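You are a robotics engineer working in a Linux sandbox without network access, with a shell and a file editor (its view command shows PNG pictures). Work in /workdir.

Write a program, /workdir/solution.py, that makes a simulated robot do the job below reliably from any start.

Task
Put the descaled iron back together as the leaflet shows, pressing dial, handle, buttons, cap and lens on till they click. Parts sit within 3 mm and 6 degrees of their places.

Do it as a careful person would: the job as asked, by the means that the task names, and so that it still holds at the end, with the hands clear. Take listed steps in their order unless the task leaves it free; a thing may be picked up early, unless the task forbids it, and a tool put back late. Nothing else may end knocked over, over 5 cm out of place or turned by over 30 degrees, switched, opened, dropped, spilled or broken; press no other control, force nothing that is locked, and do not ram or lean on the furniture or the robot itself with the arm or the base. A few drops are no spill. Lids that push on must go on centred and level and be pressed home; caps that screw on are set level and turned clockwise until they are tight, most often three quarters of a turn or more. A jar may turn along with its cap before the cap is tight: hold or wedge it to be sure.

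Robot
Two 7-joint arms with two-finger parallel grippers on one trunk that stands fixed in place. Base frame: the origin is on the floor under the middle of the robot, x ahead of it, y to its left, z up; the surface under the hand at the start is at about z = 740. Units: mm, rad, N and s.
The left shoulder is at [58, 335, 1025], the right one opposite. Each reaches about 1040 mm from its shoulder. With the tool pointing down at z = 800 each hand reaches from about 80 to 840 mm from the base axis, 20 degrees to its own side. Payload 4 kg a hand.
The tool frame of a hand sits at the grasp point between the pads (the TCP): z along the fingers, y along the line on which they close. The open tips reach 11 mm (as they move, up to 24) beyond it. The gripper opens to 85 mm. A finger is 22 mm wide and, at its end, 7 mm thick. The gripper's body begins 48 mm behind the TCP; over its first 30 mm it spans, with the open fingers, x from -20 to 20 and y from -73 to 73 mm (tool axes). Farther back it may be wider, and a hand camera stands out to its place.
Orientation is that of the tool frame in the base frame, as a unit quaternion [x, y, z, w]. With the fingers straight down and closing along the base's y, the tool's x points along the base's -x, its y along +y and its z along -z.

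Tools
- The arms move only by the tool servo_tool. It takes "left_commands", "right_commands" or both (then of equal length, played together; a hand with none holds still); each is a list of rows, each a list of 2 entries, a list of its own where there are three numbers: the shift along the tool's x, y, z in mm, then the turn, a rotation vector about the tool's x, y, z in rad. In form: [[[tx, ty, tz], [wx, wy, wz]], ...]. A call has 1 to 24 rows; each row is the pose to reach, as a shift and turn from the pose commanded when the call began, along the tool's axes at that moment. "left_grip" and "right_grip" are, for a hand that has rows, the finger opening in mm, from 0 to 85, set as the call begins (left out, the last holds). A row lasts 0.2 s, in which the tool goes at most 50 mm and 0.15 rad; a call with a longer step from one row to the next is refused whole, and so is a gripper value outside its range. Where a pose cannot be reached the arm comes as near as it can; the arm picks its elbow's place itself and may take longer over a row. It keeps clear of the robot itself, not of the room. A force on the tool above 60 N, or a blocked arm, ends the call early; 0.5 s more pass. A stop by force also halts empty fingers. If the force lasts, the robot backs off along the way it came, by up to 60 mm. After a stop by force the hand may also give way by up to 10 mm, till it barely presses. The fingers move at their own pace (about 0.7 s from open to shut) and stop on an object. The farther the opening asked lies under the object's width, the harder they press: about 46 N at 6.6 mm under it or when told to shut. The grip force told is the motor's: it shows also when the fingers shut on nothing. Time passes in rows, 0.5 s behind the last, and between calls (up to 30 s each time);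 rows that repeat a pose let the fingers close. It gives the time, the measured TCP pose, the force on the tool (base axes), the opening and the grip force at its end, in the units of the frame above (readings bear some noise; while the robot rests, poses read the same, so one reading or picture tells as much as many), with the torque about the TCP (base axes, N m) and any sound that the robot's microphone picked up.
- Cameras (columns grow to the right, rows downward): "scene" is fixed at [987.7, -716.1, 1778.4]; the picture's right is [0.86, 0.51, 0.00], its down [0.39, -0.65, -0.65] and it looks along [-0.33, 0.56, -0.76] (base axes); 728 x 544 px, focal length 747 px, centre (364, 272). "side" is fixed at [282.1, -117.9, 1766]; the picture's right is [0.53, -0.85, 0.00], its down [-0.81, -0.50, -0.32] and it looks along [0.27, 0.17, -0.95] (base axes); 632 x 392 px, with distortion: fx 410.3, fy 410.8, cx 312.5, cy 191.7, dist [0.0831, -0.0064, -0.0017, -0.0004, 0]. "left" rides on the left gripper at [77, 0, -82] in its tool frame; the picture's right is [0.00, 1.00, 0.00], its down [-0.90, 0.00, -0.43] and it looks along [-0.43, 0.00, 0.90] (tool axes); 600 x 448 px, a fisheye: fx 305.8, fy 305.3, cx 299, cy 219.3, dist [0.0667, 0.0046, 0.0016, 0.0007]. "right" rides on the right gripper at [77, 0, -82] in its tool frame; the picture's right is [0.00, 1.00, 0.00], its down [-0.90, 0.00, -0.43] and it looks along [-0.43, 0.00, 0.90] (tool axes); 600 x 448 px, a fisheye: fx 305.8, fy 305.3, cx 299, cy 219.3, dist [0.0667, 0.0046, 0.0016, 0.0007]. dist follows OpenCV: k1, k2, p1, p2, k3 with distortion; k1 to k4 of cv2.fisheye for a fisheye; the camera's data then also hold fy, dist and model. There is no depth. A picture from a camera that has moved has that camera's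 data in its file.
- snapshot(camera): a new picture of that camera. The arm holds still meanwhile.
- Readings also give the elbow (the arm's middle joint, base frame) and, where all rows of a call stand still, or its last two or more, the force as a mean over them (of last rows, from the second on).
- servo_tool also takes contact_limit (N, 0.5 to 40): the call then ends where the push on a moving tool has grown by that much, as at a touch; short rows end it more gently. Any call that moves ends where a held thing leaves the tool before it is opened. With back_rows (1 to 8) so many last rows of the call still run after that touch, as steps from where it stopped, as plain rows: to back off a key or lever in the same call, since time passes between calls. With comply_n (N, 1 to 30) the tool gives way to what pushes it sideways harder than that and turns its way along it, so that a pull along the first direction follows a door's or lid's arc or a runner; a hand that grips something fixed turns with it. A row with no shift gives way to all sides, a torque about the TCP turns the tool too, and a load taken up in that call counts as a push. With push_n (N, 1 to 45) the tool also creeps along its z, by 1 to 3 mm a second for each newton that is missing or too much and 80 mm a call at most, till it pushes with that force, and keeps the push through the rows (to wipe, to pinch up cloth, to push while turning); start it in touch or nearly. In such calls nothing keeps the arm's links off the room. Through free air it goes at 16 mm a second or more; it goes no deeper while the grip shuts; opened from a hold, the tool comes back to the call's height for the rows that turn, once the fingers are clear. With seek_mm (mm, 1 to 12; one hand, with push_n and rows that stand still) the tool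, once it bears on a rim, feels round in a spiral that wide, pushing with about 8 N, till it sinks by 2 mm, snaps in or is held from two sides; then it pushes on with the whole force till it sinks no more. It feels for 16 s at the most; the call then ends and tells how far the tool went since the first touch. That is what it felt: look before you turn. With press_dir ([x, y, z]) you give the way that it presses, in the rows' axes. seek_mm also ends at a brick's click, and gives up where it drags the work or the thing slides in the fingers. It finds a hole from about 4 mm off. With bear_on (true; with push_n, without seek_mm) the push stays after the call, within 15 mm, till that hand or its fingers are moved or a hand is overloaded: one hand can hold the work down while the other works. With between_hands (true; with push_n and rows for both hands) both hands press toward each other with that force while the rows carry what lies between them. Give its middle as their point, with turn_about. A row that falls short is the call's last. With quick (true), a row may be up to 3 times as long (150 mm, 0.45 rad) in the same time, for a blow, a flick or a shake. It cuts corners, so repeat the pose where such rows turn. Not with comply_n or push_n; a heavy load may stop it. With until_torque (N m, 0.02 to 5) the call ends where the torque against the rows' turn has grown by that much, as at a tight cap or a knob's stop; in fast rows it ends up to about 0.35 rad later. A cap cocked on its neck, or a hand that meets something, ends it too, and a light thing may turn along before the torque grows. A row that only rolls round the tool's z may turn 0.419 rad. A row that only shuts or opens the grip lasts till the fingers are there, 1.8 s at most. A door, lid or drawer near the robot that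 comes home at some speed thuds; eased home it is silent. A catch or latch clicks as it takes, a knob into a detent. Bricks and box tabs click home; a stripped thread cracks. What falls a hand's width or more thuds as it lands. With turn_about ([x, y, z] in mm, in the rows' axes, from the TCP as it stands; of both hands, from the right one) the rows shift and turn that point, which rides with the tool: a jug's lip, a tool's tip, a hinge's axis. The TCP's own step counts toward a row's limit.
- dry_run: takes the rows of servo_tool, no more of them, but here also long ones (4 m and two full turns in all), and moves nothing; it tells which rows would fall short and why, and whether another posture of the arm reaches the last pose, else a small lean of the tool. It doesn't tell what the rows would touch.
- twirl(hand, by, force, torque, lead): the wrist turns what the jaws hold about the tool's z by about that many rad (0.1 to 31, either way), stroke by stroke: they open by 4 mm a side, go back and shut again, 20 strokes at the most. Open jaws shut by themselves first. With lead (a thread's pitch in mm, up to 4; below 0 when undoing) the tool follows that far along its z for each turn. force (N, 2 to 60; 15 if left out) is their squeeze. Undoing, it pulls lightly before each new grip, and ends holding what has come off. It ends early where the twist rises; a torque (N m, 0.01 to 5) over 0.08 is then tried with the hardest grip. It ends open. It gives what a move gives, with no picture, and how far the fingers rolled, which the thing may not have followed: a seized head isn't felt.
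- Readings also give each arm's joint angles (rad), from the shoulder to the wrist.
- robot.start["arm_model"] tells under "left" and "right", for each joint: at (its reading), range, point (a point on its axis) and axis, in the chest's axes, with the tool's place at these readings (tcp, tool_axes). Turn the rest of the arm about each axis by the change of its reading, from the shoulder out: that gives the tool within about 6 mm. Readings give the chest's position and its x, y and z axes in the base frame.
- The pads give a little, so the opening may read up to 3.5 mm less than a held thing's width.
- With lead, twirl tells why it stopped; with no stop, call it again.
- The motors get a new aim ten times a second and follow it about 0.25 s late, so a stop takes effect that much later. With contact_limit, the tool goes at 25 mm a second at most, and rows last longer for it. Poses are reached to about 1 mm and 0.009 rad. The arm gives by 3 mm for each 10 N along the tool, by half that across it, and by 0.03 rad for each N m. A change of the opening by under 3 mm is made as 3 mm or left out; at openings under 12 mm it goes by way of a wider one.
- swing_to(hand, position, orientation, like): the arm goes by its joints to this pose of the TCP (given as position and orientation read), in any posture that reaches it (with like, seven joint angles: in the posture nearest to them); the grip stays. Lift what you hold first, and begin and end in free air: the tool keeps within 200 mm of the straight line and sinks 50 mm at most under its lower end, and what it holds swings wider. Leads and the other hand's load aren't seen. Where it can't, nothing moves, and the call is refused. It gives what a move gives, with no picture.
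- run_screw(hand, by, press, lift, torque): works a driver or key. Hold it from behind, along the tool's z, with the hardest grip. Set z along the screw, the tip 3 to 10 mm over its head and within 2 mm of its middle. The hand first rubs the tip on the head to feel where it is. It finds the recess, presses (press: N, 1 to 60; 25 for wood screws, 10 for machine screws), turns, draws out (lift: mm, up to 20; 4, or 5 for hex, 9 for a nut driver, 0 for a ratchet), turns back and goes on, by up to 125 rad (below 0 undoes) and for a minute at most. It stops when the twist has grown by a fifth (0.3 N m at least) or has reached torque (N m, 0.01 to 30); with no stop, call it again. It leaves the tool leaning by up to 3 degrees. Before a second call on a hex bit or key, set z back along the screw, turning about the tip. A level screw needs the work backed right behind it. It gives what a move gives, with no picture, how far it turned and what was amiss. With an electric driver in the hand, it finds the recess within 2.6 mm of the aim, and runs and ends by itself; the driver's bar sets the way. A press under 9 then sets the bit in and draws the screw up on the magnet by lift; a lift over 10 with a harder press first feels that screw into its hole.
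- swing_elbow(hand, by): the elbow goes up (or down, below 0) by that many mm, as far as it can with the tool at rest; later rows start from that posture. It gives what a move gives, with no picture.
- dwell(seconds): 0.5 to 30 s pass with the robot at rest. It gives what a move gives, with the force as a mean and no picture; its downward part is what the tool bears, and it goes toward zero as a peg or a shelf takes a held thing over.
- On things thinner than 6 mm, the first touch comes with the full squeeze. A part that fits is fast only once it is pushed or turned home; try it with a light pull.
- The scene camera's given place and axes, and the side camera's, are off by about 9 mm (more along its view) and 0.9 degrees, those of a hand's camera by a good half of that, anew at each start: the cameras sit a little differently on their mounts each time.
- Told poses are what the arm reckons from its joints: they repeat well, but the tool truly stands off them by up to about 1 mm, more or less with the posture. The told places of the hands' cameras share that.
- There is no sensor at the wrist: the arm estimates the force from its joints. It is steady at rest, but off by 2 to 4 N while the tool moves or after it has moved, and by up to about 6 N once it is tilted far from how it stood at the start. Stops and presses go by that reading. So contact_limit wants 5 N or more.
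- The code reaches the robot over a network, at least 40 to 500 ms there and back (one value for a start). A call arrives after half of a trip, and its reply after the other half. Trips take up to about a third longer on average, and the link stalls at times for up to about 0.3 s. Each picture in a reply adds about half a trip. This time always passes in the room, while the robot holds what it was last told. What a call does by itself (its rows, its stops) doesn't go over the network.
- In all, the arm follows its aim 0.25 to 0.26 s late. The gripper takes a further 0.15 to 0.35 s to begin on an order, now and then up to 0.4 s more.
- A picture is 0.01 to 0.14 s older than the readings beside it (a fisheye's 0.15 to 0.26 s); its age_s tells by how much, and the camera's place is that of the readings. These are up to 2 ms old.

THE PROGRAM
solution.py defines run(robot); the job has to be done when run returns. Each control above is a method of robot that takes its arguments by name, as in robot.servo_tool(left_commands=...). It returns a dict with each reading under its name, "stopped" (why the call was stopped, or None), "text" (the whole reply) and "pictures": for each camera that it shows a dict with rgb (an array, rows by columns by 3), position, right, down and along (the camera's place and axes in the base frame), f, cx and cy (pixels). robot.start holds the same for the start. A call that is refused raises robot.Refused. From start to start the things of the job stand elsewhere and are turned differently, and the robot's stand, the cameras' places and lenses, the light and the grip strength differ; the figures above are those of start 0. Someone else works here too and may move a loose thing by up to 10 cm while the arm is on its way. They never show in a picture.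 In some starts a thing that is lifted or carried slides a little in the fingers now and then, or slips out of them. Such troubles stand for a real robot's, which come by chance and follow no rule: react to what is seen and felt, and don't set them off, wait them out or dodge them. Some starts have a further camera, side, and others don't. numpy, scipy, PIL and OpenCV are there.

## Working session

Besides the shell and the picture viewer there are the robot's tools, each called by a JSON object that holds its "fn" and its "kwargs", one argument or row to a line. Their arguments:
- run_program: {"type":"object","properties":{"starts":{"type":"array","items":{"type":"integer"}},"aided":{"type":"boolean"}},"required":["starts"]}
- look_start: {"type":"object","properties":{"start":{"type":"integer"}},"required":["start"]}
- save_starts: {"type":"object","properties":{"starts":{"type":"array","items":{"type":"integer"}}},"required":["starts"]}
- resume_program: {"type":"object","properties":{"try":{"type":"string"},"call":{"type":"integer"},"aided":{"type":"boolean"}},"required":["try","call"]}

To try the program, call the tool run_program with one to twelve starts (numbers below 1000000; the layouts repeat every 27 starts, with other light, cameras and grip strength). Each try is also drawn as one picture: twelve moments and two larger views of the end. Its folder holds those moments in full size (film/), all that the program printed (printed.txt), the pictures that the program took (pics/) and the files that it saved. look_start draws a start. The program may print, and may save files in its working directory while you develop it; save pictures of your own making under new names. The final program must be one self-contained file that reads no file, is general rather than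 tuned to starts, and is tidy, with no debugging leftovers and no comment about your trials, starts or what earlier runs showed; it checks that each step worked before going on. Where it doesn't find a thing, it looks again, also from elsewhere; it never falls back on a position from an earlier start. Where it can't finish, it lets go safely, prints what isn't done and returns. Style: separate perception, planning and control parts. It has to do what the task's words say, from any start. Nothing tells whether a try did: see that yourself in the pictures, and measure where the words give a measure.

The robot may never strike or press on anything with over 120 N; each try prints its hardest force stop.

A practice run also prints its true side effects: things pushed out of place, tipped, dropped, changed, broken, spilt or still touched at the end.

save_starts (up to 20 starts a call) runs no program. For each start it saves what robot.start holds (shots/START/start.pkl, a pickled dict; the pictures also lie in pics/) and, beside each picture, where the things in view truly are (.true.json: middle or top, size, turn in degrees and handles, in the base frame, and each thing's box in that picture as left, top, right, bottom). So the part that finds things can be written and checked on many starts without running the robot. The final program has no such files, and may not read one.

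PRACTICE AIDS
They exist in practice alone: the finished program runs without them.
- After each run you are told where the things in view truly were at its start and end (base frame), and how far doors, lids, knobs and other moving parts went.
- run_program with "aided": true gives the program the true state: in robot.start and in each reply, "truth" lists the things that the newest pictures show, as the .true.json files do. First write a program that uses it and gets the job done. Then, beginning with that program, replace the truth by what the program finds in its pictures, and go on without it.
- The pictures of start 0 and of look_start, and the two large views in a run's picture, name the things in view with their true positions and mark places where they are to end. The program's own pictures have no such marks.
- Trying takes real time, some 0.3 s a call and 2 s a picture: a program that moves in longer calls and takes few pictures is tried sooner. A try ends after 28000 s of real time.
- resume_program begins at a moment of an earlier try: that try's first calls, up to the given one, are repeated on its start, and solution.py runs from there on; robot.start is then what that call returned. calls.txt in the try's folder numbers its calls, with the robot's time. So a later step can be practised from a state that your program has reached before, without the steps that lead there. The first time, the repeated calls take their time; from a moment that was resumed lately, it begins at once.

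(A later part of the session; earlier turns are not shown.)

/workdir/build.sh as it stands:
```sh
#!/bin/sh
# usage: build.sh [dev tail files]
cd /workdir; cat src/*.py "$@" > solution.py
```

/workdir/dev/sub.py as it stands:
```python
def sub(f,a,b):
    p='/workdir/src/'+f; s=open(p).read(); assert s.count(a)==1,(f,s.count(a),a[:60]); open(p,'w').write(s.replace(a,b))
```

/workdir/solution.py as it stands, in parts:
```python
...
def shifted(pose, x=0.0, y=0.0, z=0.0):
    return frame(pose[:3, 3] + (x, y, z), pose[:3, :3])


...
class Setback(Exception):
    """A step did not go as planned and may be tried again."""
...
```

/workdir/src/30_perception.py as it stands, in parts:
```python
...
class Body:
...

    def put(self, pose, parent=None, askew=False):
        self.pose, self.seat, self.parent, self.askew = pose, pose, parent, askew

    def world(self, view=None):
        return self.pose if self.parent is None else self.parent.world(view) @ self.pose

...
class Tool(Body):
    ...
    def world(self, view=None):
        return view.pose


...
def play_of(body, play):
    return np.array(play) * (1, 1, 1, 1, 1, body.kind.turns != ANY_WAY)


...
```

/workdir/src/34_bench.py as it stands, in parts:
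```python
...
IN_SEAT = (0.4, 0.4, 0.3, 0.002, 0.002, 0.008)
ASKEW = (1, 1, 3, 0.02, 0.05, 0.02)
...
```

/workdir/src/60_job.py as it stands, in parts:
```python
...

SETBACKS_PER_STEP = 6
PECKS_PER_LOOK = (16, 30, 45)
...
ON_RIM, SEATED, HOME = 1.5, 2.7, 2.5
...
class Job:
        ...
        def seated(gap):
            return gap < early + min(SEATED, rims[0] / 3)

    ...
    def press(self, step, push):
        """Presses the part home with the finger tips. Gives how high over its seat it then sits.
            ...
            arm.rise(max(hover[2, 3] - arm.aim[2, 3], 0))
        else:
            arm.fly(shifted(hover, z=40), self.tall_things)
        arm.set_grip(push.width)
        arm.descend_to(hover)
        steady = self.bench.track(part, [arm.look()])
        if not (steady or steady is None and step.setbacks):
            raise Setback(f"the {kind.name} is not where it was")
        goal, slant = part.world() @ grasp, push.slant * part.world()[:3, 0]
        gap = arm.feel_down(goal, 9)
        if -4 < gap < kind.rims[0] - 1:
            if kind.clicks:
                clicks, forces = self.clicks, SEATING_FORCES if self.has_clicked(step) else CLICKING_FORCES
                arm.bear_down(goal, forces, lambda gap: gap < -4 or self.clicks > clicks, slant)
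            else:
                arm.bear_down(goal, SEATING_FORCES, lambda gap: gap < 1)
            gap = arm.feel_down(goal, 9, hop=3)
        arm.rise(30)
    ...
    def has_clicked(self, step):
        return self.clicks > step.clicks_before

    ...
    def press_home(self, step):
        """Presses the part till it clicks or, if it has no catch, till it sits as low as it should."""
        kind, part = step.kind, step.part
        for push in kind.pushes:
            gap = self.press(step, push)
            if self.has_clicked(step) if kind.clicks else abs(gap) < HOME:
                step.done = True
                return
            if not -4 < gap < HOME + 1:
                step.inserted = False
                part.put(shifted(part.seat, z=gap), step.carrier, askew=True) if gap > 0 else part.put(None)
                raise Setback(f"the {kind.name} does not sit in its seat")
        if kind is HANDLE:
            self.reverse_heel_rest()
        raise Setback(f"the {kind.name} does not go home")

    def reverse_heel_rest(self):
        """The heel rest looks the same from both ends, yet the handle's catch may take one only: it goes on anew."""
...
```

```bash
cd /workdir; cat src/34_bench.py src/40_reach.py src/45_grasps.py
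```

```text
# ======================================================================================
# Perception: what stands where
# ======================================================================================

LANDMARKS = (DIAL, SKIRT, SOLEPLATE, HANDLE)
THE_REST = (LEAFLET, TANK, HEEL, RACK, SEAL, BUTTON, BUTTON, THERMOSTAT, LENS, CAP)

# Things that look much the same turned end for end, and that turn.
REVERSALS = {HEEL.name: HALF_TURN, RACK.name: level(-152, 0, 0, np.pi)}

UNDER_THE_HAND = (3, 3, 0.8, 0.002, 0.002, 0.04)
IN_SEAT = (0.4, 0.4, 0.3, 0.002, 0.002, 0.008)
ASKEW = (1, 1, 3, 0.02, 0.05, 0.02)
IN_HAND = (2, 0.6, 2, 0.004, 0.04, 0.008)
BEYOND_DOUBT = 0.6
MOVED, HALF_WAY_IN = 8.0, 17.0


class Bench:
    """The things on the table, kept up to date from the pictures."""

    def __init__(self, eyes):
        self.eyes, self.table = eyes, np.array([WORK_AREA.mean(0)])
        self.things = [Body(kind, None) for kind in LANDMARKS + THE_REST]
        self.things += [Body(kind, frame(place), self.first(RACK)) for kind, place in RACKED]

    def first(self, kind):
        return next(thing for thing in self.things if thing.kind.name == kind.name)

    def group(self, body):
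        """The body and all that it carries."""
        return [body] + [thing for thing in self.things if body in thing.chain()[1:]]

    def placed(self, but=()):
        """The things whose place on the table is known."""
        return [thing for thing in self.things if thing not in but and thing.chain()[-1].pose is not None]

    def shown(self, view, but=()):
        """The things that the view may show: those on the table and that in its own hand."""
        return self.placed(but) + [thing for thing in self.things if thing.chain()[-1] is view.eye.parent and thing not in but]

    def seek(self, body, views, known, area=WORK_AREA):
        """Finds a loose thing anew. The rack is told by the rod that stands in it."""
        group, former = self.group(body), body.pose
        if body.kind is RACK and self.first(ROD) in group:
            rod = Body(ROD, None if former is None else shifted(former, z=6))
            if not find([rod], views, known, area, TABLE + 6):
                return False
            all_round = [level(*rod.pose[:2, 3], TABLE, yaw) for yaw in np.arange(0, 2 * np.pi, 0.07)]
            return any(find(group, views, known, around(rod.pose, 6), TABLE, guesses) for guesses in ((), all_round))
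        found = find(group, views, known, area + [[0, 0], [100 * (body.kind is LEAFLET), 0]])
        if body.kind is LEAFLET and (guesses := [body.pose] * bool(found) + [former] * (former is not None)):
            find_ends(body, guesses, views, known)
            return True
        if found and body.kind.name in REVERSALS and not body.kind.righted and former is not None and body.pose[:2, 0] @ former[:2, 0] < 0:
            body.pose = body.pose @ REVERSALS[body.kind.name]
        return found

    def seek_fallen(self, part, views, known, area=WORK_AREA):
        """Finds a part that may have fallen: on the table in any of its rests, or back in the seat that it left."""
        options = [Body(kind, part.pose if kind is part.kind else None) for kind in RESTS[part.kind.name]]
        options = [body for body in options if self.seek(body, views, known, area)]
        options += [Body(body.kind, body.pose @ HALF_TURN) for body in options if body.kind.righted and body.kind.turns == ONE_WAY]
        if part.left_seat and part.left_seat[1] in known:
            seat, carrier = part.left_seat
            if not any(thing.parent is carrier and np.allclose(thing.seat[:2, 3], seat[:2, 3]) for thing in known):
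                options += [Body(RESTS[part.kind.name][0], shifted(seat, z=z), carrier) for z in (0, HALF_WAY_IN)]
        weighed = [(evidence(copy(body), views, known), body) for body in options]
        weight, best = max(weighed, key=lambda option: option[0], default=(-1, None))
        if weight > 0 or best and best.parent is None:
            part.kind = best.kind
            part.put(best.pose, best.parent)
            return True
        return False

    def take_stock(self, views):
        """Calibrates the cameras and finds every loose thing. Those that it doesn't find are left without a pose."""
        for eye in self.eyes:
            eye.table_tint = measure_table_tint([view for view in views if view.eye is eye])
        loose = {thing: thing.pose for thing in self.things if thing.parent is None}
        for thing in loose:
            thing.pose = None
        for batch, radii in (([thing for thing in loose if thing.kind in LANDMARKS], (14, 14, 8, 4, 2.5)),
                             ([thing for thing in loose if thing.kind not in LANDMARKS], (4, 2.5))):
            for thing in sorted(batch, key=lambda thing: thing.handled):
                known, thing.pose = self.placed(), loose[thing]
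                areas = ([] if thing.pose is None else [around(thing.pose, 160)]) + [WORK_AREA]
                if thing.handled or not self.seek(thing, views, known):
                    if thing.kind.name not in RESTS or not any(self.seek_fallen(thing, views, known, area) for area in areas):
                        thing.pose = None
            self.adjust(views, {}, radii)
        self.adjust(views, {view: ARM_PLAY for view in views}, (2.5, 1.5, 1.5))
        footprints = [apply(thing.world(), thing.kind.shape.solids[0].corners)[:, :2] for thing in self.placed()]
        self.table = cv2.convexHull(np.vstack(footprints + [self.table]).astype(np.float32)).reshape(-1, 2)

    def adjust(self, views, more_play, radii):
        """Fits the things on the table and, while the large ones lie apart, the cameras' mounts with them."""
        things = [thing for thing in self.placed() if thing.kind is not LEAFLET]
        play = {thing: FIXED if thing.parent else play_of(thing, ON_TABLE) for thing in things}
        play |= {eye: MOUNT_PLAY for eye in self.eyes if self.first(SKIRT).parent is None}
        if things:
            fit(views, play | more_play, self.placed(), radii)

    def free_stands(self, kind, part, near):
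        """Poses in which the table has room for the part as that kind, the nearest first."""
        grid, stands = level_grid(WORK_AREA, TABLE), []
        free = np.zeros(grid.shape[:2], np.uint8)
        paint(free, self.table, WORK_AREA[0], 1)
        for thing in self.placed([part]):
            for solid in thing.kind.shape.solids:
                paint(free, apply(thing.world(), solid.corners), WORK_AREA[0], 0)
        for yaw in np.arange(0, 2 * np.pi / kind.turns, QUARTER / 2):
            room = cv2.erode(free, np.uint8(stencil(kind, yaw) != 0), borderValue=0)
            stands += [level(*spot, yaw) for spot in grid[::15, ::15][room[::15, ::15] > 0]]
        if part.stand is not None and clearance(apply(part.stand, kind.shape.points), self.placed([part])) > 3:
            stands.append(part.stand)
        return sorted(stands, key=lambda stand: np.linalg.norm(stand[:2, 3] - near))

    def refit(self, group, views):
        """Fits a thing, and what it carries, to close views; tells how well the last that shows it bears it out."""
        root = group[0]
        root.pose = level(*root.pose[:2, 3], TABLE, yaw_of(root.pose))
        play = {root: play_of(root, UNDER_THE_HAND) * (1, 1, len(views) > 1, 1, 1, 1)}
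        for part in group[1:]:
            part.pose, play[part] = part.seat, play_of(part, ASKEW if part.askew else IN_SEAT)
        fit(views, play, self.shown(views[-1]), (7, 3, 2, 1.5))
        in_sight = sum(len(outline.points) for outline in outlines(views[-1:], group, self.shown(views[-1])))
        return edge_support(views[-1:] if in_sight > 40 else views, group, self.shown(views[-1]))

    def track(self, body, views):
        """Follows a thing in close views. Tells whether it stands where it was thought to, None if it is lost."""
        group = self.group(body.chain()[-1])
        before, former = body.world(), [part.pose for part in group]
        support, poses = self.refit(group, views), [part.pose for part in group]
        if support < BEYOND_DOUBT:
            found = self.seek(group[0], views[-1:], self.shown(views[-1], group), around(poses[0], 130))
            if found and self.refit(group, views[-1:]) > support + 0.15:
                return False
            for part, pose in zip(group, poses if support > LEAST_SUPPORT else former):
                part.pose = pose
        return np.linalg.norm((body.world() - before)[:2, 3]) < MOVED if support > LEAST_SUPPORT else None

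    def take_in_hand(self, part, eye, in_tool):
        """Hangs the part on the tool, by a frame at its foot whose z runs along the camera's line of sight."""
        sight = in_tool[:3, 3] - eye.pose[:3, 3]
        hold = frame(in_tool[:3, 3], rot_y(np.arctan2(sight[0], sight[2])))
        part.stand, part.left_seat = (part.stand, (part.seat, part.parent)) if part.parent else (part.pose, None)
        part.handled = True
        part.put(inverse(hold) @ in_tool, Body(None, hold, eye.parent))

    def track_held(self, part, view):
        """Follows the part between the pads, where it may slide. A picture doesn't tell a round part's distance."""
        hold, before, results = part.parent, part.parent.pose, []
        is_round, is_short = part.kind.turns == ANY_WAY, part.kind.shape.height < 35
        play = np.array(IN_HAND) * (1, 1, not is_round, 1, not (is_round and is_short), 1)
        starts = list(product((0, 4, -4), (0,) if is_round else (0, 4, -4), (0, 0.07, -0.07) if play[4] else (0,)))
        for across, along, pitch, radii in [(0, 0, 0, ())] + [(*start, (10, 4)) for start in starts]:
            hold.pose = before @ twist((across, 0, along, 0, pitch, 0))
            fit([view], {hold: play, part: FIXED}, self.placed(), (*radii, 2.5, 1.5, 1.5))
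            stayed = np.linalg.norm(hold.pose[:3, 3] - before[:3, 3]) < 1.2
            results.append((edge_support([view], [part], self.placed()) + 0.12 * stayed + 0.02 * (not radii), hold.pose))
        hold.pose = max(results, key=lambda result: result[0])[1]


# ======================================================================================
# Planning: the arms' reach and paths
# ======================================================================================

SIDE = {"left": 1.0, "right": -1.0}
SHOULDER = {hand: np.array([58.0, 335.0 * SIDE[hand], 1025.0]) for hand in HANDS}
UPPER_ARM, FOREARM, WRIST_TO_TCP = 420.8, 314.3, 309.5
MAX_STRETCH = 724.0
TURNING_RADIUS = 520.0
CLEAR_OF_ALL = TABLE + 145


def wrist_offset(hand, tool):
    return tool[:3, 3] - WRIST_TO_TCP * tool[:3, 2] - SHOULDER[hand]


def joint_angles(hand, tool):
    """The joint angles with the elbow up, or None beyond the arm's reach. The right arm mirrors the left."""
    mirror = np.diag([1.0, SIDE[hand], 1.0])
    wrist, axes = mirror @ wrist_offset(hand, tool), mirror @ tool[:3, :3] @ mirror
    stretch = np.linalg.norm(wrist)
    if not 260 < stretch <= MAX_STRETCH + 0.5:
        return None
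    along = wrist / stretch
    raised = np.arccos((UPPER_ARM ** 2 + stretch ** 2 - FOREARM ** 2) / (2 * UPPER_ARM * stretch))
    upper = along * np.cos(raised) + unit(UP - along * along[2]) * np.sin(raised)
    angles, link = [], np.eye(3)
    for direction in (upper, (wrist - UPPER_ARM * upper) / FOREARM, axes[:, 2]):
        x, y, z = link.T @ direction
        angles += [np.arctan2(y, x), np.arccos(np.clip(z, -1, 1))]
        link = link @ rot_z(angles[-2]) @ rot_y(angles[-1])
    x, y, _ = link.T @ axes[:, 0]
    return np.array([-angles[0], *angles[1:], np.arctan2(-y, -x)])


def within_reach(hand, tool):
    """The pose, drawn level toward the shoulder as far as needed."""
    offset = wrist_offset(hand, tool)
    excess = np.hypot(*offset[:2]) - np.sqrt(MAX_STRETCH ** 2 - offset[2] ** 2)
    return shifted(tool, *(-max(excess, 0) * unit(offset[:2])))


def at_height(pose, z):
    return shifted(pose, z=z - pose[2, 3])


def between(start, end, count=None):
    """Poses along the straight line, close enough to be rows of a servo call."""
    step = untwist(inverse(start) @ end)
    count = count or int(max(np.linalg.norm(step[:3]) / 45, np.linalg.norm(step[3:]) / 0.14)) + 1
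    return [start @ twist(step * (k + 1) / count) for k in range(count)]


def bearing_of(hand, tool):
    x, y = tool[:2, 3] - SHOULDER[hand][:2]
    return np.arctan2(y, x)


def heading(hand, tool):
    """The tool's yaw, counted in such a way that it never jumps while the last joint keeps within its range."""
    middle = bearing_of(hand, tool) + np.pi
    return middle + wrap(np.arctan2(-tool[0, 1], tool[1, 1]) - middle)


def is_flat(tool):
    """Whether the fingers point nearer to level than to straight down."""
    return tool[2, 2] > -0.7


def flight(hand, start, goal, cruise):
    """Waypoints up from the start, over at the cruising height, and down onto the goal.

    A long way leads round the shoulder with the fingers straight down, where the wrist never has to flip."""
    tops = [at_height(pose, max(pose[2, 3], cruise)) for pose in (start, goal)]
    first, last = (np.array([min(np.hypot(*(top[:2, 3] - SHOULDER[hand][:2])), TURNING_RADIUS), bearing_of(hand, top),
                             top[2, 3], heading(hand, top)]) for top in tops)
    corners = [start, tops[0]]
    if abs(last - first)[1::2].max() > 0.3 or is_flat(start) != is_flat(goal):
        for radius, bearing, z, yaw in np.linspace(first, last, int(np.linalg.norm((last - first) / (42, 0.08, 42, 0.13))) + 2):
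            corners.append(frame(SHOULDER[hand] * (1, 1, 0) + rot_z(bearing) @ (radius, 0, z), pointing_down(yaw)))
    corners += [tops[1], goal]
    return [within_reach(hand, pose) for before, after in zip(corners, corners[1:]) for pose in between(before, after)]


def route(hand, start, goal, load, obstacles):
    """The lowest flight on which the hand and its load (points in the tool frame) pass over the obstacles."""
    points = np.vstack([gripper_at(0).corners, gripper_at(85).corners, CAMERA_AND_WRIST.points, load])
    hang = -min((points @ up).min() for up in (start[2, :3], goal[2, :3], -UP))
    options = []
    for extra in (0, 50, 100, 150):
        waypoints = flight(hand, start, goal, CLEAR_OF_ALL + hang + extra)
        swept = np.vstack([apply(pose, points) for pose in waypoints if pose[2, 3] > CLEAR_OF_ALL + hang - 1])
        options.append((min(clearance(swept, obstacles), 20), waypoints))
    return max(options, key=lambda option: option[0])[1]


# ======================================================================================
# Planning: where and how to hold and to press
# ======================================================================================

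OPEN_BY, LET_GO_BY = 14, 5
LIFT = 45
EASY, AWKWARD = 10, 60

# Where a part is to go: its pose, the height over it from which it has to go straight down, and how early the
# fingers may let go.
Goal = namedtuple("Goal", "pose lift early", defaults=[LIFT, 0])

# One part's way to a goal: the tool's pose in the part's frame, and which of its equivalent turns is meant where.
Transfer = namedtuple("Transfer", "cost hand width grasp source_turn goal_turn early")


def posture_cost(hand, tool):
    """Grows as the arm nears its limits. Infinite beyond them, near a flip of the wrist, the trunk or the other arm."""
    angles, wrist = joint_angles(hand, tool), SHOULDER[hand] + wrist_offset(hand, tool)
    if angles is None or SIDE[hand] * tool[1, 3] < -260 or wrist[0] + 0.2 * SIDE[hand] * wrist[1] < 260:
        return np.inf
    roll = max(abs(angles[6]), abs(heading(hand, tool) - bearing_of(hand, tool) - np.pi))
    if roll > 2.8 or angles[3] > 2.45 or abs(angles[4]) > 1.7 or not (0.6 if is_flat(tool) else 0.2) < angles[5] < 1.95:
        return np.inf
    stretch = np.linalg.norm(wrist_offset(hand, tool))
    return (max(stretch - 660, 0) / 20) ** 2 + 30 * max(roll - 2.2, 0) ** 2 + 0.05 * roll ** 2


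def crowding_cost(tool, width, obstacles):
    """Grows as the hand comes near things, and is infinite where it would touch one."""
    gripper, cost = gripper_at(round(width)), 0.0
    points = apply(tool, np.vstack([gripper.points[::2], CAMERA_AND_WRIST.points]))
    for body in obstacles:
        shape, pose, doubt = body.kind.shape, body.world(), 10 * (body.kind is LEAFLET)
        local = apply(inverse(pose), points)
        local = local[((local > shape.corners.min(0) - 8 - doubt) & (local < shape.corners.max(0) + 8 + doubt)).all(1)]
        if len(local):
            gap = min(shape.distance(local).min(), gripper.distance(apply(inverse(tool) @ pose, shape.points[::3])).min()) - doubt
            if gap < 0.5:
                return np.inf
            cost += max(8 / gap - 1, 0) + max(6 - gap, 0)
    return cost


def cheapest_turn(hand, goal, turns, grasp, width, obstacles, like=None):
    """Of a goal's equivalent turns, the one best suited to the grasp: (cost, turn, how early to let go)."""
    options = []
    for turn in (level(0, 0, 0, 2 * np.pi * k / turns) for k in range(turns)):
        tool = goal.pose @ turn @ grasp
        swing = 0 if like is None else np.linalg.norm(untwist(inverse(like) @ tool)[3:])
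        options.append((posture_cost(hand, shifted(tool, z=goal.lift)) + swing, turn, tool))
    best = (np.inf, None, 0)
    for cost, turn, tool in sorted(options, key=lambda option: option[0]):
        for height in range(0, goal.early + 1, 2):
            if cost + height < best[0] and posture_cost(hand, tool) < np.inf:
                total = cost + height + crowding_cost(shifted(tool, z=height), width, obstacles)
                best = (total, turn, height) if total < best[0] else best
    return best


def grasps(kind):
    """Every way to hold the part, as (cost, width, tool pose in the part's frame), cheapest first."""
    ways = []
    for grip in kind.grips:
        for tilt, slide, (rank, tips) in product(grip.tilts, grip.slides, enumerate(grip.tips)):
            height = tips + 7 * np.cos(tilt) + 11 * abs(np.sin(tilt)) - slide * np.sin(tilt)
            pads = frame((grip.x, 0, height), pointing_down(grip.yaw, tilt))
            cost = (np.degrees(tilt - grip.tilts[0]) + 3) ** 2 / 100 + abs(slide) / 2 + 3 * rank + 15 * (tilt < -0.9)
            ways.append((cost, grip.width, pads @ frame((-slide, 0, 7 - tip_reach(grip.width)))))
    return sorted(ways, key=lambda way: way[0])


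def righting(kind):
    """What a part in the hand counts as, and the pose of its frame on the table in that kind's frame."""
    return (kind.righted, kind.righted.rest @ inverse(kind.rest)) if kind.righted else (kind, np.eye(4))


def plan_transfer(kind, source, goal, obstacles):
    """The best way for one hand to take a part from the source to the goal, righting it if it has fallen; or None."""
    best, (held, change) = Transfer(np.inf, *[None] * 6), righting(kind)
    for (cost, width, grasp), hand in product(grasps(kind), HANDS):
        if cost >= best.cost:
            break
        taking = cheapest_turn(hand, Goal(source), kind.turns, grasp, min(width + OPEN_BY, 85), obstacles)
        if cost + taking[0] < best.cost:
            placing = cheapest_turn(hand, goal, held.turns, change @ grasp, width + LET_GO_BY, obstacles)
            if cost + taking[0] + placing[0] < best.cost:
                best = Transfer(cost + taking[0] + placing[0], hand, width, grasp, taking[1], *placing[1:])
    return best if best.hand else None


def plan_relay(kind, source, goal, stands, obstacles):
    """A first transfer, and the stand on the table at which it ends, from where the goal is in easy reach."""
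    for stop in stands[:160]:
        second = plan_transfer(kind, stop, goal, obstacles)
        first = second and second.cost < AWKWARD and plan_transfer(kind, source, Goal(stop), obstacles)
        if first and first.cost < AWKWARD:
            return first, stop
    return None, None


def reachable_stands(hand, kind, grasp, width, stands, obstacles):
    """Those of the stands on which the hand can set down what it holds, each in its best turn."""
    for stand in stands:
        cost, turn, _ = cheapest_turn(hand, Goal(stand), kind.turns, grasp, width, obstacles)
        if cost < AWKWARD:
            yield stand @ turn


def can_take(kind, source, obstacles, limit=np.inf):
    return any(cheapest_turn(hand, Goal(source), kind.turns, grasp, min(width + OPEN_BY, 85), obstacles)[0] < limit
               for (_, width, grasp), hand in product(grasps(kind), HANDS))


def plan_righting(kind, source, goals, obstacles):
    """A transfer that brings a fallen part a step nearer to upright, and the goal at which it ends."""
    best = (None, None)
    for goal in islice(goals, 200 * can_take(kind, source, obstacles)):
        plan = plan_transfer(kind, source, goal, obstacles)
        if plan and (best[0] is None or plan.cost < best[0].cost):
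            best = (plan, goal)
        if plan and plan.cost < AWKWARD:
            break
    return best


def plan_looks(pose, obstacles):
    """Hands, and their poses, that show a spot on the table closely from up to four sides."""
    looks = []
    for yaw in yaw_of(pose) + 0.4 + QUARTER * np.arange(4):
        options = []
        for hand, distance, tilt in product(HANDS, (65, 100, 150), (0.35, 0, -0.35)):
            tool = frame(pose[:3, 3], pointing_down(yaw, tilt)) @ frame((0, 0, -distance))
            if (cost := max(posture_cost(hand, shifted(tool, z=z)) for z in (0, LIFT))) < AWKWARD:
                cost += crowding_cost(tool, 85, obstacles) + distance / 4 - 20 * tilt + 15 * (SIDE[hand] * pose[1, 3] < 0)
                options += [(cost, hand, tool)] * int(cost < np.inf)
        looks += [min(options, key=lambda option: option[0])[1:]] if options else []
    return sorted(looks, key=lambda look: (look[0], heading(*look)))


def can_reach(kind, goal, obstacles):
    """Whether a hand can put the part at the goal, and one can press it there."""
    placing = (cheapest_turn(hand, goal, kind.turns, grasp, width + LET_GO_BY, obstacles)[0]
               for (_, width, grasp), hand in product(grasps(kind), HANDS))
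    return any(cost < np.inf for cost in placing) and plan_push(kind, goal.pose, kind.pushes[0], obstacles) is not None


def nearer_stands(pose):
    """Other places and turns for the iron, toward the robot, the closest first."""
    moves = product(range(0, -101, -20), range(-80, 81, 40), np.radians([0, -20, 20, -40, 40, -70, 70]))
    moves = sorted(moves, key=lambda move: np.hypot(*move[:2]) + 100 * abs(move[2]))
    return [shifted(pose @ level(0, 0, 0, turn), x, y) for x, y, turn in moves[1:]]


def plan_slide(part, stand, obstacles):
    """The way to hold a part of the iron so as to slide the iron to that stand, or None."""
    iron = part.chain()[-1]
    way = between(iron.pose, stand, 6)
    swept = np.vstack([apply(pose, iron.kind.shape.points[::4]) for pose in way])
    if clearance(swept, [body for body in obstacles if iron not in body.chain()]) < 8:
        return None
    for (cost, width, grasp), hand in product(grasps(part.kind), HANDS):
        taking, turn, _ = cheapest_turn(hand, Goal(part.world()), part.kind.turns, grasp, width + OPEN_BY, obstacles)
        if taking < AWKWARD:
            hold = shifted(inverse(iron.pose) @ part.world() @ turn @ grasp, z=LIFT)
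            if all(posture_cost(hand, pose @ hold) < AWKWARD for pose in way):
                return Transfer(cost + taking, hand, width, grasp, turn, turn, 0)
    return None


def plan_push(kind, pose, push, obstacles, preferred=HANDS[0], present=None):
    """The hand, and its pose in the part's frame, with which the finger tips just touch the spot; or None.

    On a broad top the tips lean a little, so that their low edge bears on the very spot."""
    spot, best, broad = frame((push.x, 0, 0)), (np.inf, None), push.radius > 5
    goal = Goal(pose @ spot, 25 + kind.early)
    obstacles = obstacles + [Body(kind, shifted(pose, z=-3))]
    for aside, hand, tilt in product((0, 4, -4) if broad else (0,), (preferred, *HANDS), TILTS):
        cost = (abs(np.degrees(tilt)) - 7 * broad) ** 2 / 40 + 4 * (hand != preferred) + abs(aside)
        if cost < best[0]:
            edge = 11 * np.sign(tilt) * broad
            top = push.top + (0 if edge else push.radius * abs(np.tan(tilt)))
            grasp = frame((0, 0, top), pointing_down(0, tilt)) @ frame((-edge, aside, -tip_reach(push.width)))
            extra, turn, _ = cheapest_turn(hand, goal, TWO_WAYS if push.width else ANY_WAY, grasp, push.width, obstacles, present)
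            if cost + extra < best[0]:
                best = (cost + extra, (hand, spot @ turn @ grasp))
    return best[1]


def pecks(kind, count):
    """Small shifts and turns, spiralling outward, with which a part feels for its guide."""
    for k in range(count):
        radius, angle = 0.33 * np.sqrt(k), 2.4 * k
        turn = 0 if kind.turns == ANY_WAY else np.sin(1.7 * k) * min(0.004 + 0.0005 * k, 0.012)
        yield level(radius * np.cos(angle), radius * np.sin(angle), 0, turn)
```

```bash
cd /workdir; cat dev/t_log.py dev/lg.sh dev/resume.py; ls runs | tail -12; ls runs/032*; sh dev/lg.sh 032 | cut -c1-220 | head -150
```

```text
import pickle, traceback, time, sys
np.set_printoptions(suppress=True,precision=1,linewidth=200)
LOG=[]; JOB=[None]; OUT=open('log.txt','w'); NCALL=[0]; REF=[0]; CLOCK=[0]
def say(*a): print(*a,file=OUT,flush=True)
_print=print
def print(*a,**k):
    _print(*a,**k)
    if not k: _print('!!! c%d'%NCALL[0],*a,file=OUT,flush=True)
def kind_id(k):
    i=[n for n,r in enumerate(RESTS.get(k.name,())) if r.shape is k.shape]
    return k.name+('#%d'%i[0] if i and i[0] else '')
def snap_state(view):
    j=JOB[0]; out=[]
    for b in j.bench.shown(view):
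        out.append((kind_id(b.kind),b.world(view),'held' if isinstance(b.chain()[-1],Tool) else 'iron' if b.chain()[-1].kind is SOLEPLATE else 'loose'))
    return out
class Spy:
    def __init__(s,r): s.r=r; s.start=r.start; s.Refused=r.Refused; s.last=r.start
    def __getattr__(s,n):
        def f(**k):
            NCALL[0]+=1; s.last=getattr(s.r,n)(**k); CLOCK[0]=s.last.get('clock',CLOCK[0])
            if n!='servo_tool':
                h=[l for l in s.last['text'].split('\n') if l.startswith('heard')]
                if h or n=='swing_elbow': say('    c%d'%NCALL[0],n,h)
            return s.last
        return f
_view_of=Arm.view_of
def view_of(self,picture):
    v=_view_of(self,picture); v.n=len(LOG); v.truth=self.robot.last.get('truth'); LOG.append(dict(hand=self.hand,picture=picture,width=self.width,truth=v.truth,clock=self.reply['clock'],call=NCALL[0]))
    if JOB[0] and JOB[0].bench.placed(): keep([v])
    return v
Arm.view_of=view_of
def keep(views):
    for v in views: LOG[v.n].update(state=snap_state(v),mount=v.eye.pose)
_servo=Arm.servo
def servo(self,poses,grip=None,bearing=False,**o):
    w0=self.width; ok=None
    try:
        ok=_servo(self,poses,grip,bearing,**o); return ok
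    finally:
        r=self.reply
        extra=[l for l in r['text'].split('\n') if l and not l.startswith(('clock','left_','right_','chest','truth')) and 'allow a turn' not in l]
        extra=['T' if 'as much as was asked' in l else l for l in extra]; F=self.reading('contact_force')
        if bearing or r['stopped'] or extra or not ok or (grip==0 and self.width>1) or (grip is None and abs(w0-self.width)>1) or np.linalg.norm(F)>6:
            say('    c%d'%NCALL[0],self.hand[0],*[v for k,v in o.items()],'w%.1f'%self.width,'miss',self.pose[:3,3]-poses[-1][:3,3],'z%.1f'%(self.pose[2,3]-REF[0]),'F',F.round().astype(int),*(['d',(self.pose[:2,3]-ANCHOR[0][:2,3]),'r',(1e3*Rotation.from_matrix(self.pose[:3,:3]@ANCHOR[0][:3,:3].T).as_rotvec()).round().astype(int)] if ANCHOR else []),'' if ok or r['stopped'] else 'SHORT',' | '.join(extra)[:260])
Arm.servo=servo
def wrap_method(cls,name,after):
    f=getattr(cls,name)
    def g(self,*a,**k):
        st=after(self,None,*a); r=f(self,*a,**k); after(self,[st,r],*a); return r
    setattr(cls,name,g)
def d6(a,b): return (untwist(inverse(a)@b)*[1,1,1,1e3,1e3,1e3]).round(1)
def a_track(b,st,body,views):
    if st is None: return body.world()
    keep(views[-1:]); g=b.group(body.chain()[-1])
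    say('  track',body.kind.name,[v.n for v in views],st[1],d6(st[0],body.world()),'sup%.0f'%(100*edge_support(views[-1:],g,b.shown(views[-1]))))
def a_held(b,st,part,view):
    if st is None: return part.parent.pose
    keep([view]); say('  held',view.n,d6(st[0],part.parent.pose),'sup%.0f'%(100*edge_support([view],[part],b.placed())),'w',LOG[view.n]['width'])
def a_stock(b,st,views):
    if st is None: return time.time()
    keep(views); say('STOCK',[v.n for v in views][::len(views)-1],'%ds'%(time.time()-st[0]),' '.join('%s %s'%(t.kind.name[:4]+kind_id(t.kind)[len(t.kind.name):],'MISSING' if t.pose is None else '%d,%d/%d'%(*t.pose[:2,3],np.degrees(yaw_of(t.pose)))) for t in b.things if t.parent is None)); save_log()
def tilt_of(R): return np.degrees(np.arcsin(-R[2,0]))
def a_pick(j,st,part,plan):
    if st is None: REF[0]=0; say('##',kind_id(part.kind),plan.hand,'cost%.0f tilt%.0f early%d'%(plan.cost,tilt_of(plan.grasp),plan.early),'c%d'%NCALL[0],'t%.0f'%CLOCK[0])
ANCHOR=[]; _bd=Arm.bear_down
def bear_down(self,*a,**k):
    ANCHOR[:]=[self.pose]
    try: return _bd(self,*a,**k)
    finally: ANCHOR.clear()
Arm.bear_down=bear_down
_fd=Arm.feel_down
def feel_down(self,goal,*a,**k): REF[0]=goal[2,3]; return _fd(self,goal,*a,**k)
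Arm.feel_down=feel_down
def a_gauge(j,st,arm,place,rim):
    if st is None: return arm.load.parent.pose
    say('  GAUGE',arm.load.kind.name,'%.1f'%d6(st[0],arm.load.parent.pose)[2])
def a_feel(j,st,arm,place,rims,early,count):
    if st is None: return NCALL[0]
    g=place@arm.grasp; o=arm.aim[:3,3]-g[:3,3]; ex=unit(g[:2,0]); ey=g[:2,1]
    say('  FEEL',arm.load.kind.name,st[1],'calls',NCALL[0]-st[0],'gap%.1f'%(arm.pose[2,3]-g[2,3]),'off %.1f %.1f'%(o[:2]@ex,o[:2]@ey),arm.hand)
def a_press(j,st,step,push):
    if st is None: return NCALL[0]
    say('  PRESS',step.kind.name,'x%d'%push.x,'gap%.1f'%st[1],'click',j.has_clicked(step),j.last_hand,'tilt%.0f'%tilt_of(j.arms[j.last_hand].aim),'c%d'%st[0])
def a_slide(j,st,stand):
    if st is None: return j.bench.first(SOLEPLATE).pose
    say('  SLIDE',st[1],d6(st[0],stand))
def a_down(j,st,arm,pose,early=0):
    if st is None: say('  SET DOWN',arm.load.kind.name,pose[:2,3])
for c,n,f in ((Bench,'track',a_track),(Bench,'track_held',a_held),(Bench,'take_stock',a_stock),(Job,'take_hold',a_pick),(Job,'slide_iron',a_slide),(Job,'gauge',a_gauge),(Job,'feel_in',a_feel),(Job,'press',a_press),(Job,'set_down',a_down)): wrap_method(c,n,f)
CK={}; RESUME=None
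def save_log(): pickle.dump(LOG,open('log.pkl','wb')); pickle.dump(CK,open('ckpt.pkl','wb'))
def a_ck(j,st,step):
    if st is not None or any(a.load for a in j.arms.values()): return
    T=j.bench.things; ix=lambda b:None if b is None else T.index(b)
    CK[NCALL[0]]=dict(things=[(t.pose,t.seat,ix(t.parent),t.stand) for t in T],eyes=[(a.eye.pose,a.eye.table_tint,a.bias.copy(),a.parked) for a in j.arms.values()],
        table=j.bench.table,steps=[(s.seat,ix(s.part),s.inserted,s.done,j.has_clicked(s)) for s in j.steps],first_stand=j.first_stand,last_hand=j.last_hand)
    if not step.inserted: say('STEP',step.kind.name,'c%d'%NCALL[0])
wrap_method(Job,'put_in',a_ck); wrap_method(Job,'press_home',a_ck)
def restore(j,c):
    T=j.bench.things; ob=lambda i:None if i is None else T[i]
    for t,(pose,seat,par,frm) in zip(T,c['things']): t.pose,t.seat,t.parent,t.stand=pose,seat,ob(par),frm
    for a,(m,tint,bias,parked) in zip(j.arms.values(),c['eyes']):
        a.eye.pose,a.eye.table_tint,a.parked=m,tint,parked
        if bias is not None: a.bias=bias
        a.aim=a.pose
    j.bench.table,j.first_stand,j.last_hand=c['table'],c['first_stand'],c['last_hand']
    for s,(seat,part,ins,done,ck) in zip(j.steps,c['steps']): s.seat,s.part,s.inserted,s.done,s.clicks_before=seat,ob(part),ins,done,-int(ck and ins)
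    survey=j.survey
    def skip(views): j.survey=survey
    j.survey=skip

_init=Job.__init__
def init(self,r):
    if RESUME:
        r.start=dict(r.start); pics={}
        for h in HANDS: rep=r.snapshot(camera=h); pics[h]=rep['pictures'][h]; r.start.update(rep)
        r.start['pictures']=pics
    _init(self,r); JOB[0]=self
    if RESUME: restore(self,RESUME)
Job.__init__=init
_run=run
def run(robot):
    try: _run(Spy(robot))
    except Exception:
        say(traceback.format_exc()); print(traceback.format_exc().splitlines()[-1][:200])
    import resource; u=resource.getrusage(0); say('END c%d t%d cpu%d rss%d'%(NCALL[0],CLOCK[0],u.ru_utime,u.ru_maxrss/1000)); save_log()
#!/bin/sh
# condensed log
grep -v "^  held" runs/$1/log.txt | grep -v "^  track.* True" | grep -v "^    c[0-9]* [lr] 7.0 .*[0-9 ]\]  $" | grep -v "swing_elbow \[\]\|^    c[0-9]* [lr] w[0-9.]* miss .*\]  $\|SET DOWN" | python3 -c "
import sys,re
prev=set()
for l in sys.stdin:
    l=l.rstrip()
    if l.startswith('STOCK'):
        it=re.findall(r'([a-z]+ ?#?\d?) (MISSING|-?\d+,-?\d+/-?\d+)',l); cur=[]
        for n,p in it:
            if p=='MISSING': cur.append(n+' '+p); continue
            x,y,a=map(int,re.split('[,/]',p))
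            if not any(n==m and abs(x-u)+abs(y-v)<12 and abs((a-b+180)%360-180)<10 for m,u,v,b in prev): cur.append(n+' '+p)
        first=not prev; prev={(n,*map(int,re.split('[,/]',p))) for n,p in it if p!='MISSING'}
        l=l[:l.index('s ')+1]+' '+('' if first else ' '.join(cur))
    l=re.sub(r'\.0\b','',l); l=re.sub(r'views \[(\d+).*?(\d+)\]',r'v\1-\2',l); l=l.replace(', ',',').replace('; the commanded pose is now the measured one','')
    print(l[:230])
"
"""resume.py RUN CALL [extra tails]: builds solution.py that goes on from a checkpoint"""
exec(open('/workdir/dev/lib.py').read())
import base64,os
run,call=sys.argv[1],int(sys.argv[2]); f=f'/workdir/runs/{run}/ckpt.pkl'
if os.path.exists(f): c=pickle.load(open(f,'rb'))[call]
else:
    L=load_log(run); n=max(i for i,l in enumerate(L) if l['call']<=call and 'state' in l); S=list(L[n]['state'])
    eyes={h:Eye() for h in HANDS}; b=Bench(list(eyes.values())); T=b.things
    for h in HANDS:
        eyes[h].pose=[x for x in L if x['hand']==h and 'mount' in x][-1]['mount']
        eyes[h].table_tint=measure_table_tint([View(eyes[h],l['picture'],l['width']) for l in L[:12] if l['hand']==h])
    W={}
    for t in T:
        k=next(i for i,s in enumerate(S) if s[0]==t.kind.name); W[t]=S.pop(k)
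        if t.parent is None: t.put(W[t][1])
    steps=[]; used=[]
    for kind,on,seat in STEPS:
        car=b.first(on); seat=frame(seat)
        P=[t for t in T if t.kind is kind and W[t][2]=='iron' and np.linalg.norm((W[t][1]-car.world()@seat)[:3,3])<5]
        if P:
            t=P[0]; d=wrap(yaw_of(W[t][1])-yaw_of(car.world())); t.put(seat@level(0,0,0,round(d/np.pi)*np.pi),car)
            t.stand=[p for k,p,w in L[11]['state'] if k==kind.name][0] if kind is HANDLE else None
            steps.append([t.seat if kind is HEEL else seat,T.index(t),True,kind is not HANDLE,False])
        else: steps.append([seat,None,False,False,False])
    fp=[apply(p,NAMES[k].shape.solids[0].low)[:,:2] for k,p,w in L[11]['state']]
    c=dict(things=[(t.pose,t.seat,None if t.parent is None else T.index(t.parent),t.stand) for t in T],eyes=[(eyes[h].pose,eyes[h].table_tint,None,False) for h in HANDS],
        table=cv2.convexHull(np.vstack(fp).astype(np.float32)).reshape(-1,2),steps=steps,first_stand=None,last_hand=L[n]['hand'])
    print([(s[1],s[2],s[3]) for s in steps])
open('/workdir/dev/x/state.py','w').write('import base64\nRESUME=pickle.loads(base64.b64decode(%r))\n'%base64.b64encode(pickle.dumps(c)).decode())
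os.system('/workdir/build.sh dev/t_log.py dev/x/state.py '+' '.join(sys.argv[3:]))
030_start10
030_start11
030_start12
030_start2
030_start3
031_start11
031_start12
031_start4
031_start6
031_start7
031_start9
032_start7
calls.txt
ckpt.pkl
film
film.png
log.pkl
log.txt
pics
printed.txt
solution.pygrep: runs/032/log.txt: No such file or directory
```

```bash
cd /workdir; sh dev/lg.sh 032_start7 | cut -c1-200 | head -120
```

```text
  track skirt [2] None [0. 0. 0. 0. 0. 0.] sup16
!!! c9 Setback: the skirt is not where it was.
STOCK [3,12] 66s 
  track skirt [13] None [0. 0. 0. 0. 0. 0.] sup26
    c55 r 7 w60.5 miss [ 0.2  0.1 27.8] z18.8 F [-2 -1  1]  T
    c61 r w61.9 miss [0.3 1.7 4.5] z13.8 F [-1  0  5] d [0.1 1.6] r [ 6 -7  5]  stopped in row 3 (right hand): the held thing left the tool
    c62 r 7 w61.2 miss [-0.2  0.1 24.6] z15.6 F [ 1 -1  2]  T
  PRESS skirt x-5 gap15.6 click False right tilt-7 c48
!!! c63 Setback: the skirt does not sit in its seat.
STOCK [14,23] 50s 
STEP skirt c103
## skirt right cost25 tilt-14 early6 c103 t495
!!! c115 Setback: the fingers do not get hold of the skirt.
STOCK [26,35] 53s sole 591,81/-22
STEP skirt c158
## skirt left cost40 tilt-28 early6 c158 t648
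!!! c169 Setback: the fingers do not get hold of the skirt.
STOCK [38,47] 40s sole 614,71/-22
STEP skirt c209
## skirt left cost57 tilt-42 early8 c209 t795
    c230 l 7 w50.9 miss [ 0.3  0.1 22.3] z28.3 F [ 0 -2  1]  T
    c231 l 7 w50.9 miss [ 1.  -0.3 21.8] z27.8 F [-1 -1  0]  T
    c232 l 7 w50.9 miss [ 1.  -0.3 21.4] z27.4 F [-1 -1  1]  T
    c233 l 7 w50.9 miss [ 0.2 -0.2 21. ] z27 F [-1 -1  1]  T
    c234 l 7 w50.9 miss [ 0.7 -0.1 21. ] z27 F [-1 -1  4]  T
    c235 l 7 w50.9 miss [ 0.7 -0.5 20.9] z26.9 F [-1 -2  1]  T
    c236 l 7 w50.9 miss [ 0.2 -0.5 20.8] z26.8 F [ 0 -2  1]  T
    c237 l 7 w50.9 miss [-0.2  0.  20.8] z26.8 F [-1 -1  1]  T
    c238 l 7 w50.9 miss [-0.   0.  20.8] z26.8 F [ 0 -1  2]  T
    c239 l 7 w50.9 miss [-0.   0.8 20.5] z26.5 F [-1 -1  2]  T
    c240 l 7 w50.9 miss [-0.2 -0.2 20.7] z26.7 F [-1  0  1]  T
    c241 l 7 w50.9 miss [ 0.4  0.3 20.6] z26.6 F [-1 -1  1]  T
    c242 l 7 w50.9 miss [-0.7  0.3 20.4] z26.4 F [ 0 -1  1]  T
    c243 l 7 w50.9 miss [-0.4  0.2 20.6] z26.6 F [-1  0  0]  T
    c244 l 7 w50.9 miss [-1.   0.5 19.3] z25.3 F [0 0 1]  T
    c245 l 7 w50.9 miss [-0.5 -0.2 20.6] z26.6 F [ 0 -2  1]  T
  FEEL skirt False calls 16 gap26.6 off 1.6 0.2 left
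  FEEL skirt True calls 1 gap5.9 off -0 0 left
    c262 l 7 w60 miss [ 0.1 -0.1  9.1] z0.1 F [-1  0  2]  T
    c265 l 7 w60 miss [-0.1 -0.5  9.1] z0.1 F [-2  0  2]  T
  PRESS skirt x-5 gap0.1 click False left tilt-7 c254
!!! c270 The iron is back together.
END c270 t965 cpu326 rss698
```

```bash
cd /workdir; sed -n 1,40p runs/032_start7/log.txt | cut -c1-220; sed -n 54,66p runs/032_start7/calls.txt | cut -c1-200
```

```text
  track skirt [2] None [0. 0. 0. 0. 0. 0.] sup16
!!! c9 Setback: the skirt is not where it was.
    c13 swing_elbow []
    c23 swing_elbow []
    c27 swing_elbow []
    c35 swing_elbow []
    c42 swing_elbow []
    c46 swing_elbow []
STOCK [3, 12] 66s dial 597,-202/0 sole 570,84/-24 hand 381,395/78 leaf 764,246/-9 tank 572,-85/160 heel 538,422/-139 rack 404,32/-89 butt 804,-99/0 butt 350,88/0 lens 500,-169/0 cap 445,-66/0
  track skirt [13] None [0. 0. 0. 0. 0. 0.] sup26
    c55 r 7.0 w60.5 miss [ 0.2  0.1 27.8] z18.8 F [-2 -1  1]  T
    c56 r w60.7 miss [1.6 1.2 7.9] z18.5 F [-2 -2 10] d [ 0.  -0.1] r [ 5 -3  0]  
    c57 r w59.5 miss [ 3.4  2.7 16.3] z18.1 F [-3 -4 21] d [0.2 0.1] r [5 3 0]  
    c58 r w59.5 miss [ 4.3  3.7 21.6] z17.6 F [-3 -5 29] d [0.2 0.4] r [2 2 0]  
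    c59 r w60.0 miss [ 5.2  4.4 25.7] z16.6 F [-3 -4 33] d [0.3 0.4] r [6 7 1]  
    c60 r w67.2 miss [ 6.9  7.3 26.7] z9.3 F [ 2 -1 31] d [0.7 2.2] r [8 7 1]  
    c61 r w61.9 miss [0.3 1.7 4.5] z13.8 F [-1  0  5] d [0.1 1.6] r [ 6 -7  5]  stopped in row 3 (right hand): the held thing left the tool; the commanded pose is now the measured one
    c62 r 7.0 w61.2 miss [-0.2  0.1 24.6] z15.6 F [ 1 -1  2]  T
  PRESS skirt x-5 gap15.6 click False right tilt-7 c48
!!! c63 Setback: the skirt does not sit in its seat.
    c68 swing_elbow []
    c78 swing_elbow []
    c82 swing_elbow []
    c90 swing_elbow []
    c94 swing_elbow []
    c98 swing_elbow []
STOCK [14, 23] 50s dial 597,-202/0 sole 572,83/-24 hand 381,395/78 leaf 764,246/-9 tank 572,-85/160 heel 538,422/-139 rack 404,32/-89 butt 805,-100/0 butt 350,88/0 lens 500,-169/0 cap 445,-66/0
STEP skirt c103
## skirt right cost25 tilt-14 early6 c103 t495
    c107 swing_elbow []
  track skirt [24] True [ -0.3  -0.8   0.3  -4.  -13.6 -17.7] sup44
  track skirt [24, 25] True [  0.8   0.1  -3.3  -5.  -15.5   1.6] sup32
    c113 r 7.0 w66.5 miss [0.1 0.4 0.9] z0.9 F [-1  0  3]  
    c114 r w0.0 miss [-1.8  1.7  2.7] z2.7 F [-4  0  6]  
!!! c115 Setback: the fingers do not get hold of the skirt.
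    c118 r w66.5 miss [ 0.  -0.2 -0.4] z2.6 F [0 1 0]  
    c121 swing_elbow []
    c125 swing_elbow []
    c132 swing_elbow []
    c136 swing_elbow []
54 126.4 s servo_tool
55 127.7 s servo_tool
56 128.7 s servo_tool
57 129.8 s servo_tool
58 131.2 s servo_tool
59 132.1 s servo_tool
60 133.2 s dwell
61 133.3 s snapshot
62 136.4 s servo_tool
63 137.8 s servo_tool
64 139.1 s servo_tool
65 141.1 s servo_tool
66 142.1 s servo_tool
```

```bash
cd /workdir; cp -r src dev/src_v8; python3 - <<'E'
exec(open('dev/sub.py').read())
sub('src/30_perception.py','''    def put(self, pose, parent=None, askew=False):
        self.pose, self.seat, self.parent, self.askew = pose, pose, parent, askew
''','''    def put(self, seat, parent=None, raised=0.0):
        """A part that is raised hangs that far over its seat, and maybe askew."""
        self.seat, self.parent, self.raised = seat, parent, raised
        self.pose = shifted(seat, z=raised) if raised else seat
''')
sub('src/34_bench.py','''            part.pose, play[part] = part.seat, play_of(part, ASKEW if part.askew else IN_SEAT)
''','''            part.pose, play[part] = shifted(part.seat, z=part.raised), play_of(part, ASKEW if part.raised else IN_SEAT)
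''')
sub('src/60_job.py','''        goal, slant = part.world() @ grasp, push.slant * part.world()[:3, 0]
''','''        seated = step.carrier.world() @ part.seat if part.raised else part.world()
        goal, slant = seated @ grasp, push.slant * seated[:3, 0]
''')
sub('src/60_job.py','''        """Presses the part till it clicks or, if it has no catch, till it sits as low as it should."""
        kind, part = step.kind, step.part
        for push in kind.pushes:
            gap = self.press(step, push)
            if self.has_clicked(step) if kind.clicks else abs(gap) < HOME:
                step.done = True
                return
            if not -4 < gap < HOME + 1:
                step.inserted = False
                part.put(shifted(part.seat, z=gap), step.carrier, askew=True) if gap > 0 else part.put(None)
                raise Setback(f"the {kind.name} does not sit in its seat")
''','''        """Presses the part till it clicks or, if it has no catch, till it sits as low as it should.

        One that hangs above its seat may yet drop in: it is taken out only once it is felt twice at the same height."""
        kind, part = step.kind, step.part
        for push in kind.pushes:
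            gap = self.press(step, push)
            step.done = self.has_clicked(step) if kind.clicks else abs(gap) < HOME
            if not step.done and not -4 < gap < HOME + 1:
                step.inserted = gap > 0 and abs(gap - part.raised) > HOME
                part.put(part.seat, step.carrier, raised=gap) if gap > 0 else part.put(None)
                raise Setback(f"the {kind.name} does not sit in its seat")
            if part.raised:
                part.put(part.seat, step.carrier)
            if step.done:
                return
''')
sub('src/60_job.py','SETBACKS_PER_STEP = 6','SETBACKS_PER_STEP = 8')
E
./build.sh; python3 -m pyflakes solution.py 2>&1 | head; awk 'length>130{print FILENAME": "FNR": "length}' src/*.py; grep -n "askew" src/*.py dev/t_log.py dev/lib.py
```

```text
python3.13: No module named pyflakes
src/20_parts.py: 84: 141
src/20_parts.py: 158: 131
src/34_bench.py: 57: 139
src/34_bench.py: 65: 131
src/60_job.py: 215: 134
src/60_job.py: 239: 150
src/60_job.py: 335: 132
src/30_perception.py:25:    def put(self, pose, parent=None, askew=False):
src/30_perception.py:26:        self.pose, self.seat, self.parent, self.askew = pose, pose, parent, askew
src/34_bench.py:127:            part.pose, play[part] = part.seat, play_of(part, ASKEW if part.askew else IN_SEAT)
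src/60_job.py:355:                part.put(shifted(part.seat, z=gap), step.carrier, askew=True) if gap > 0 else part.put(None)Traceback (most recent call last):
  File "<stdin>", line 2, in <module>
  File "<string>", line 2, in sub
FileNotFoundError: [Errno 2] No such file or directory: '/workdir/src/src/30_perception.py'
```

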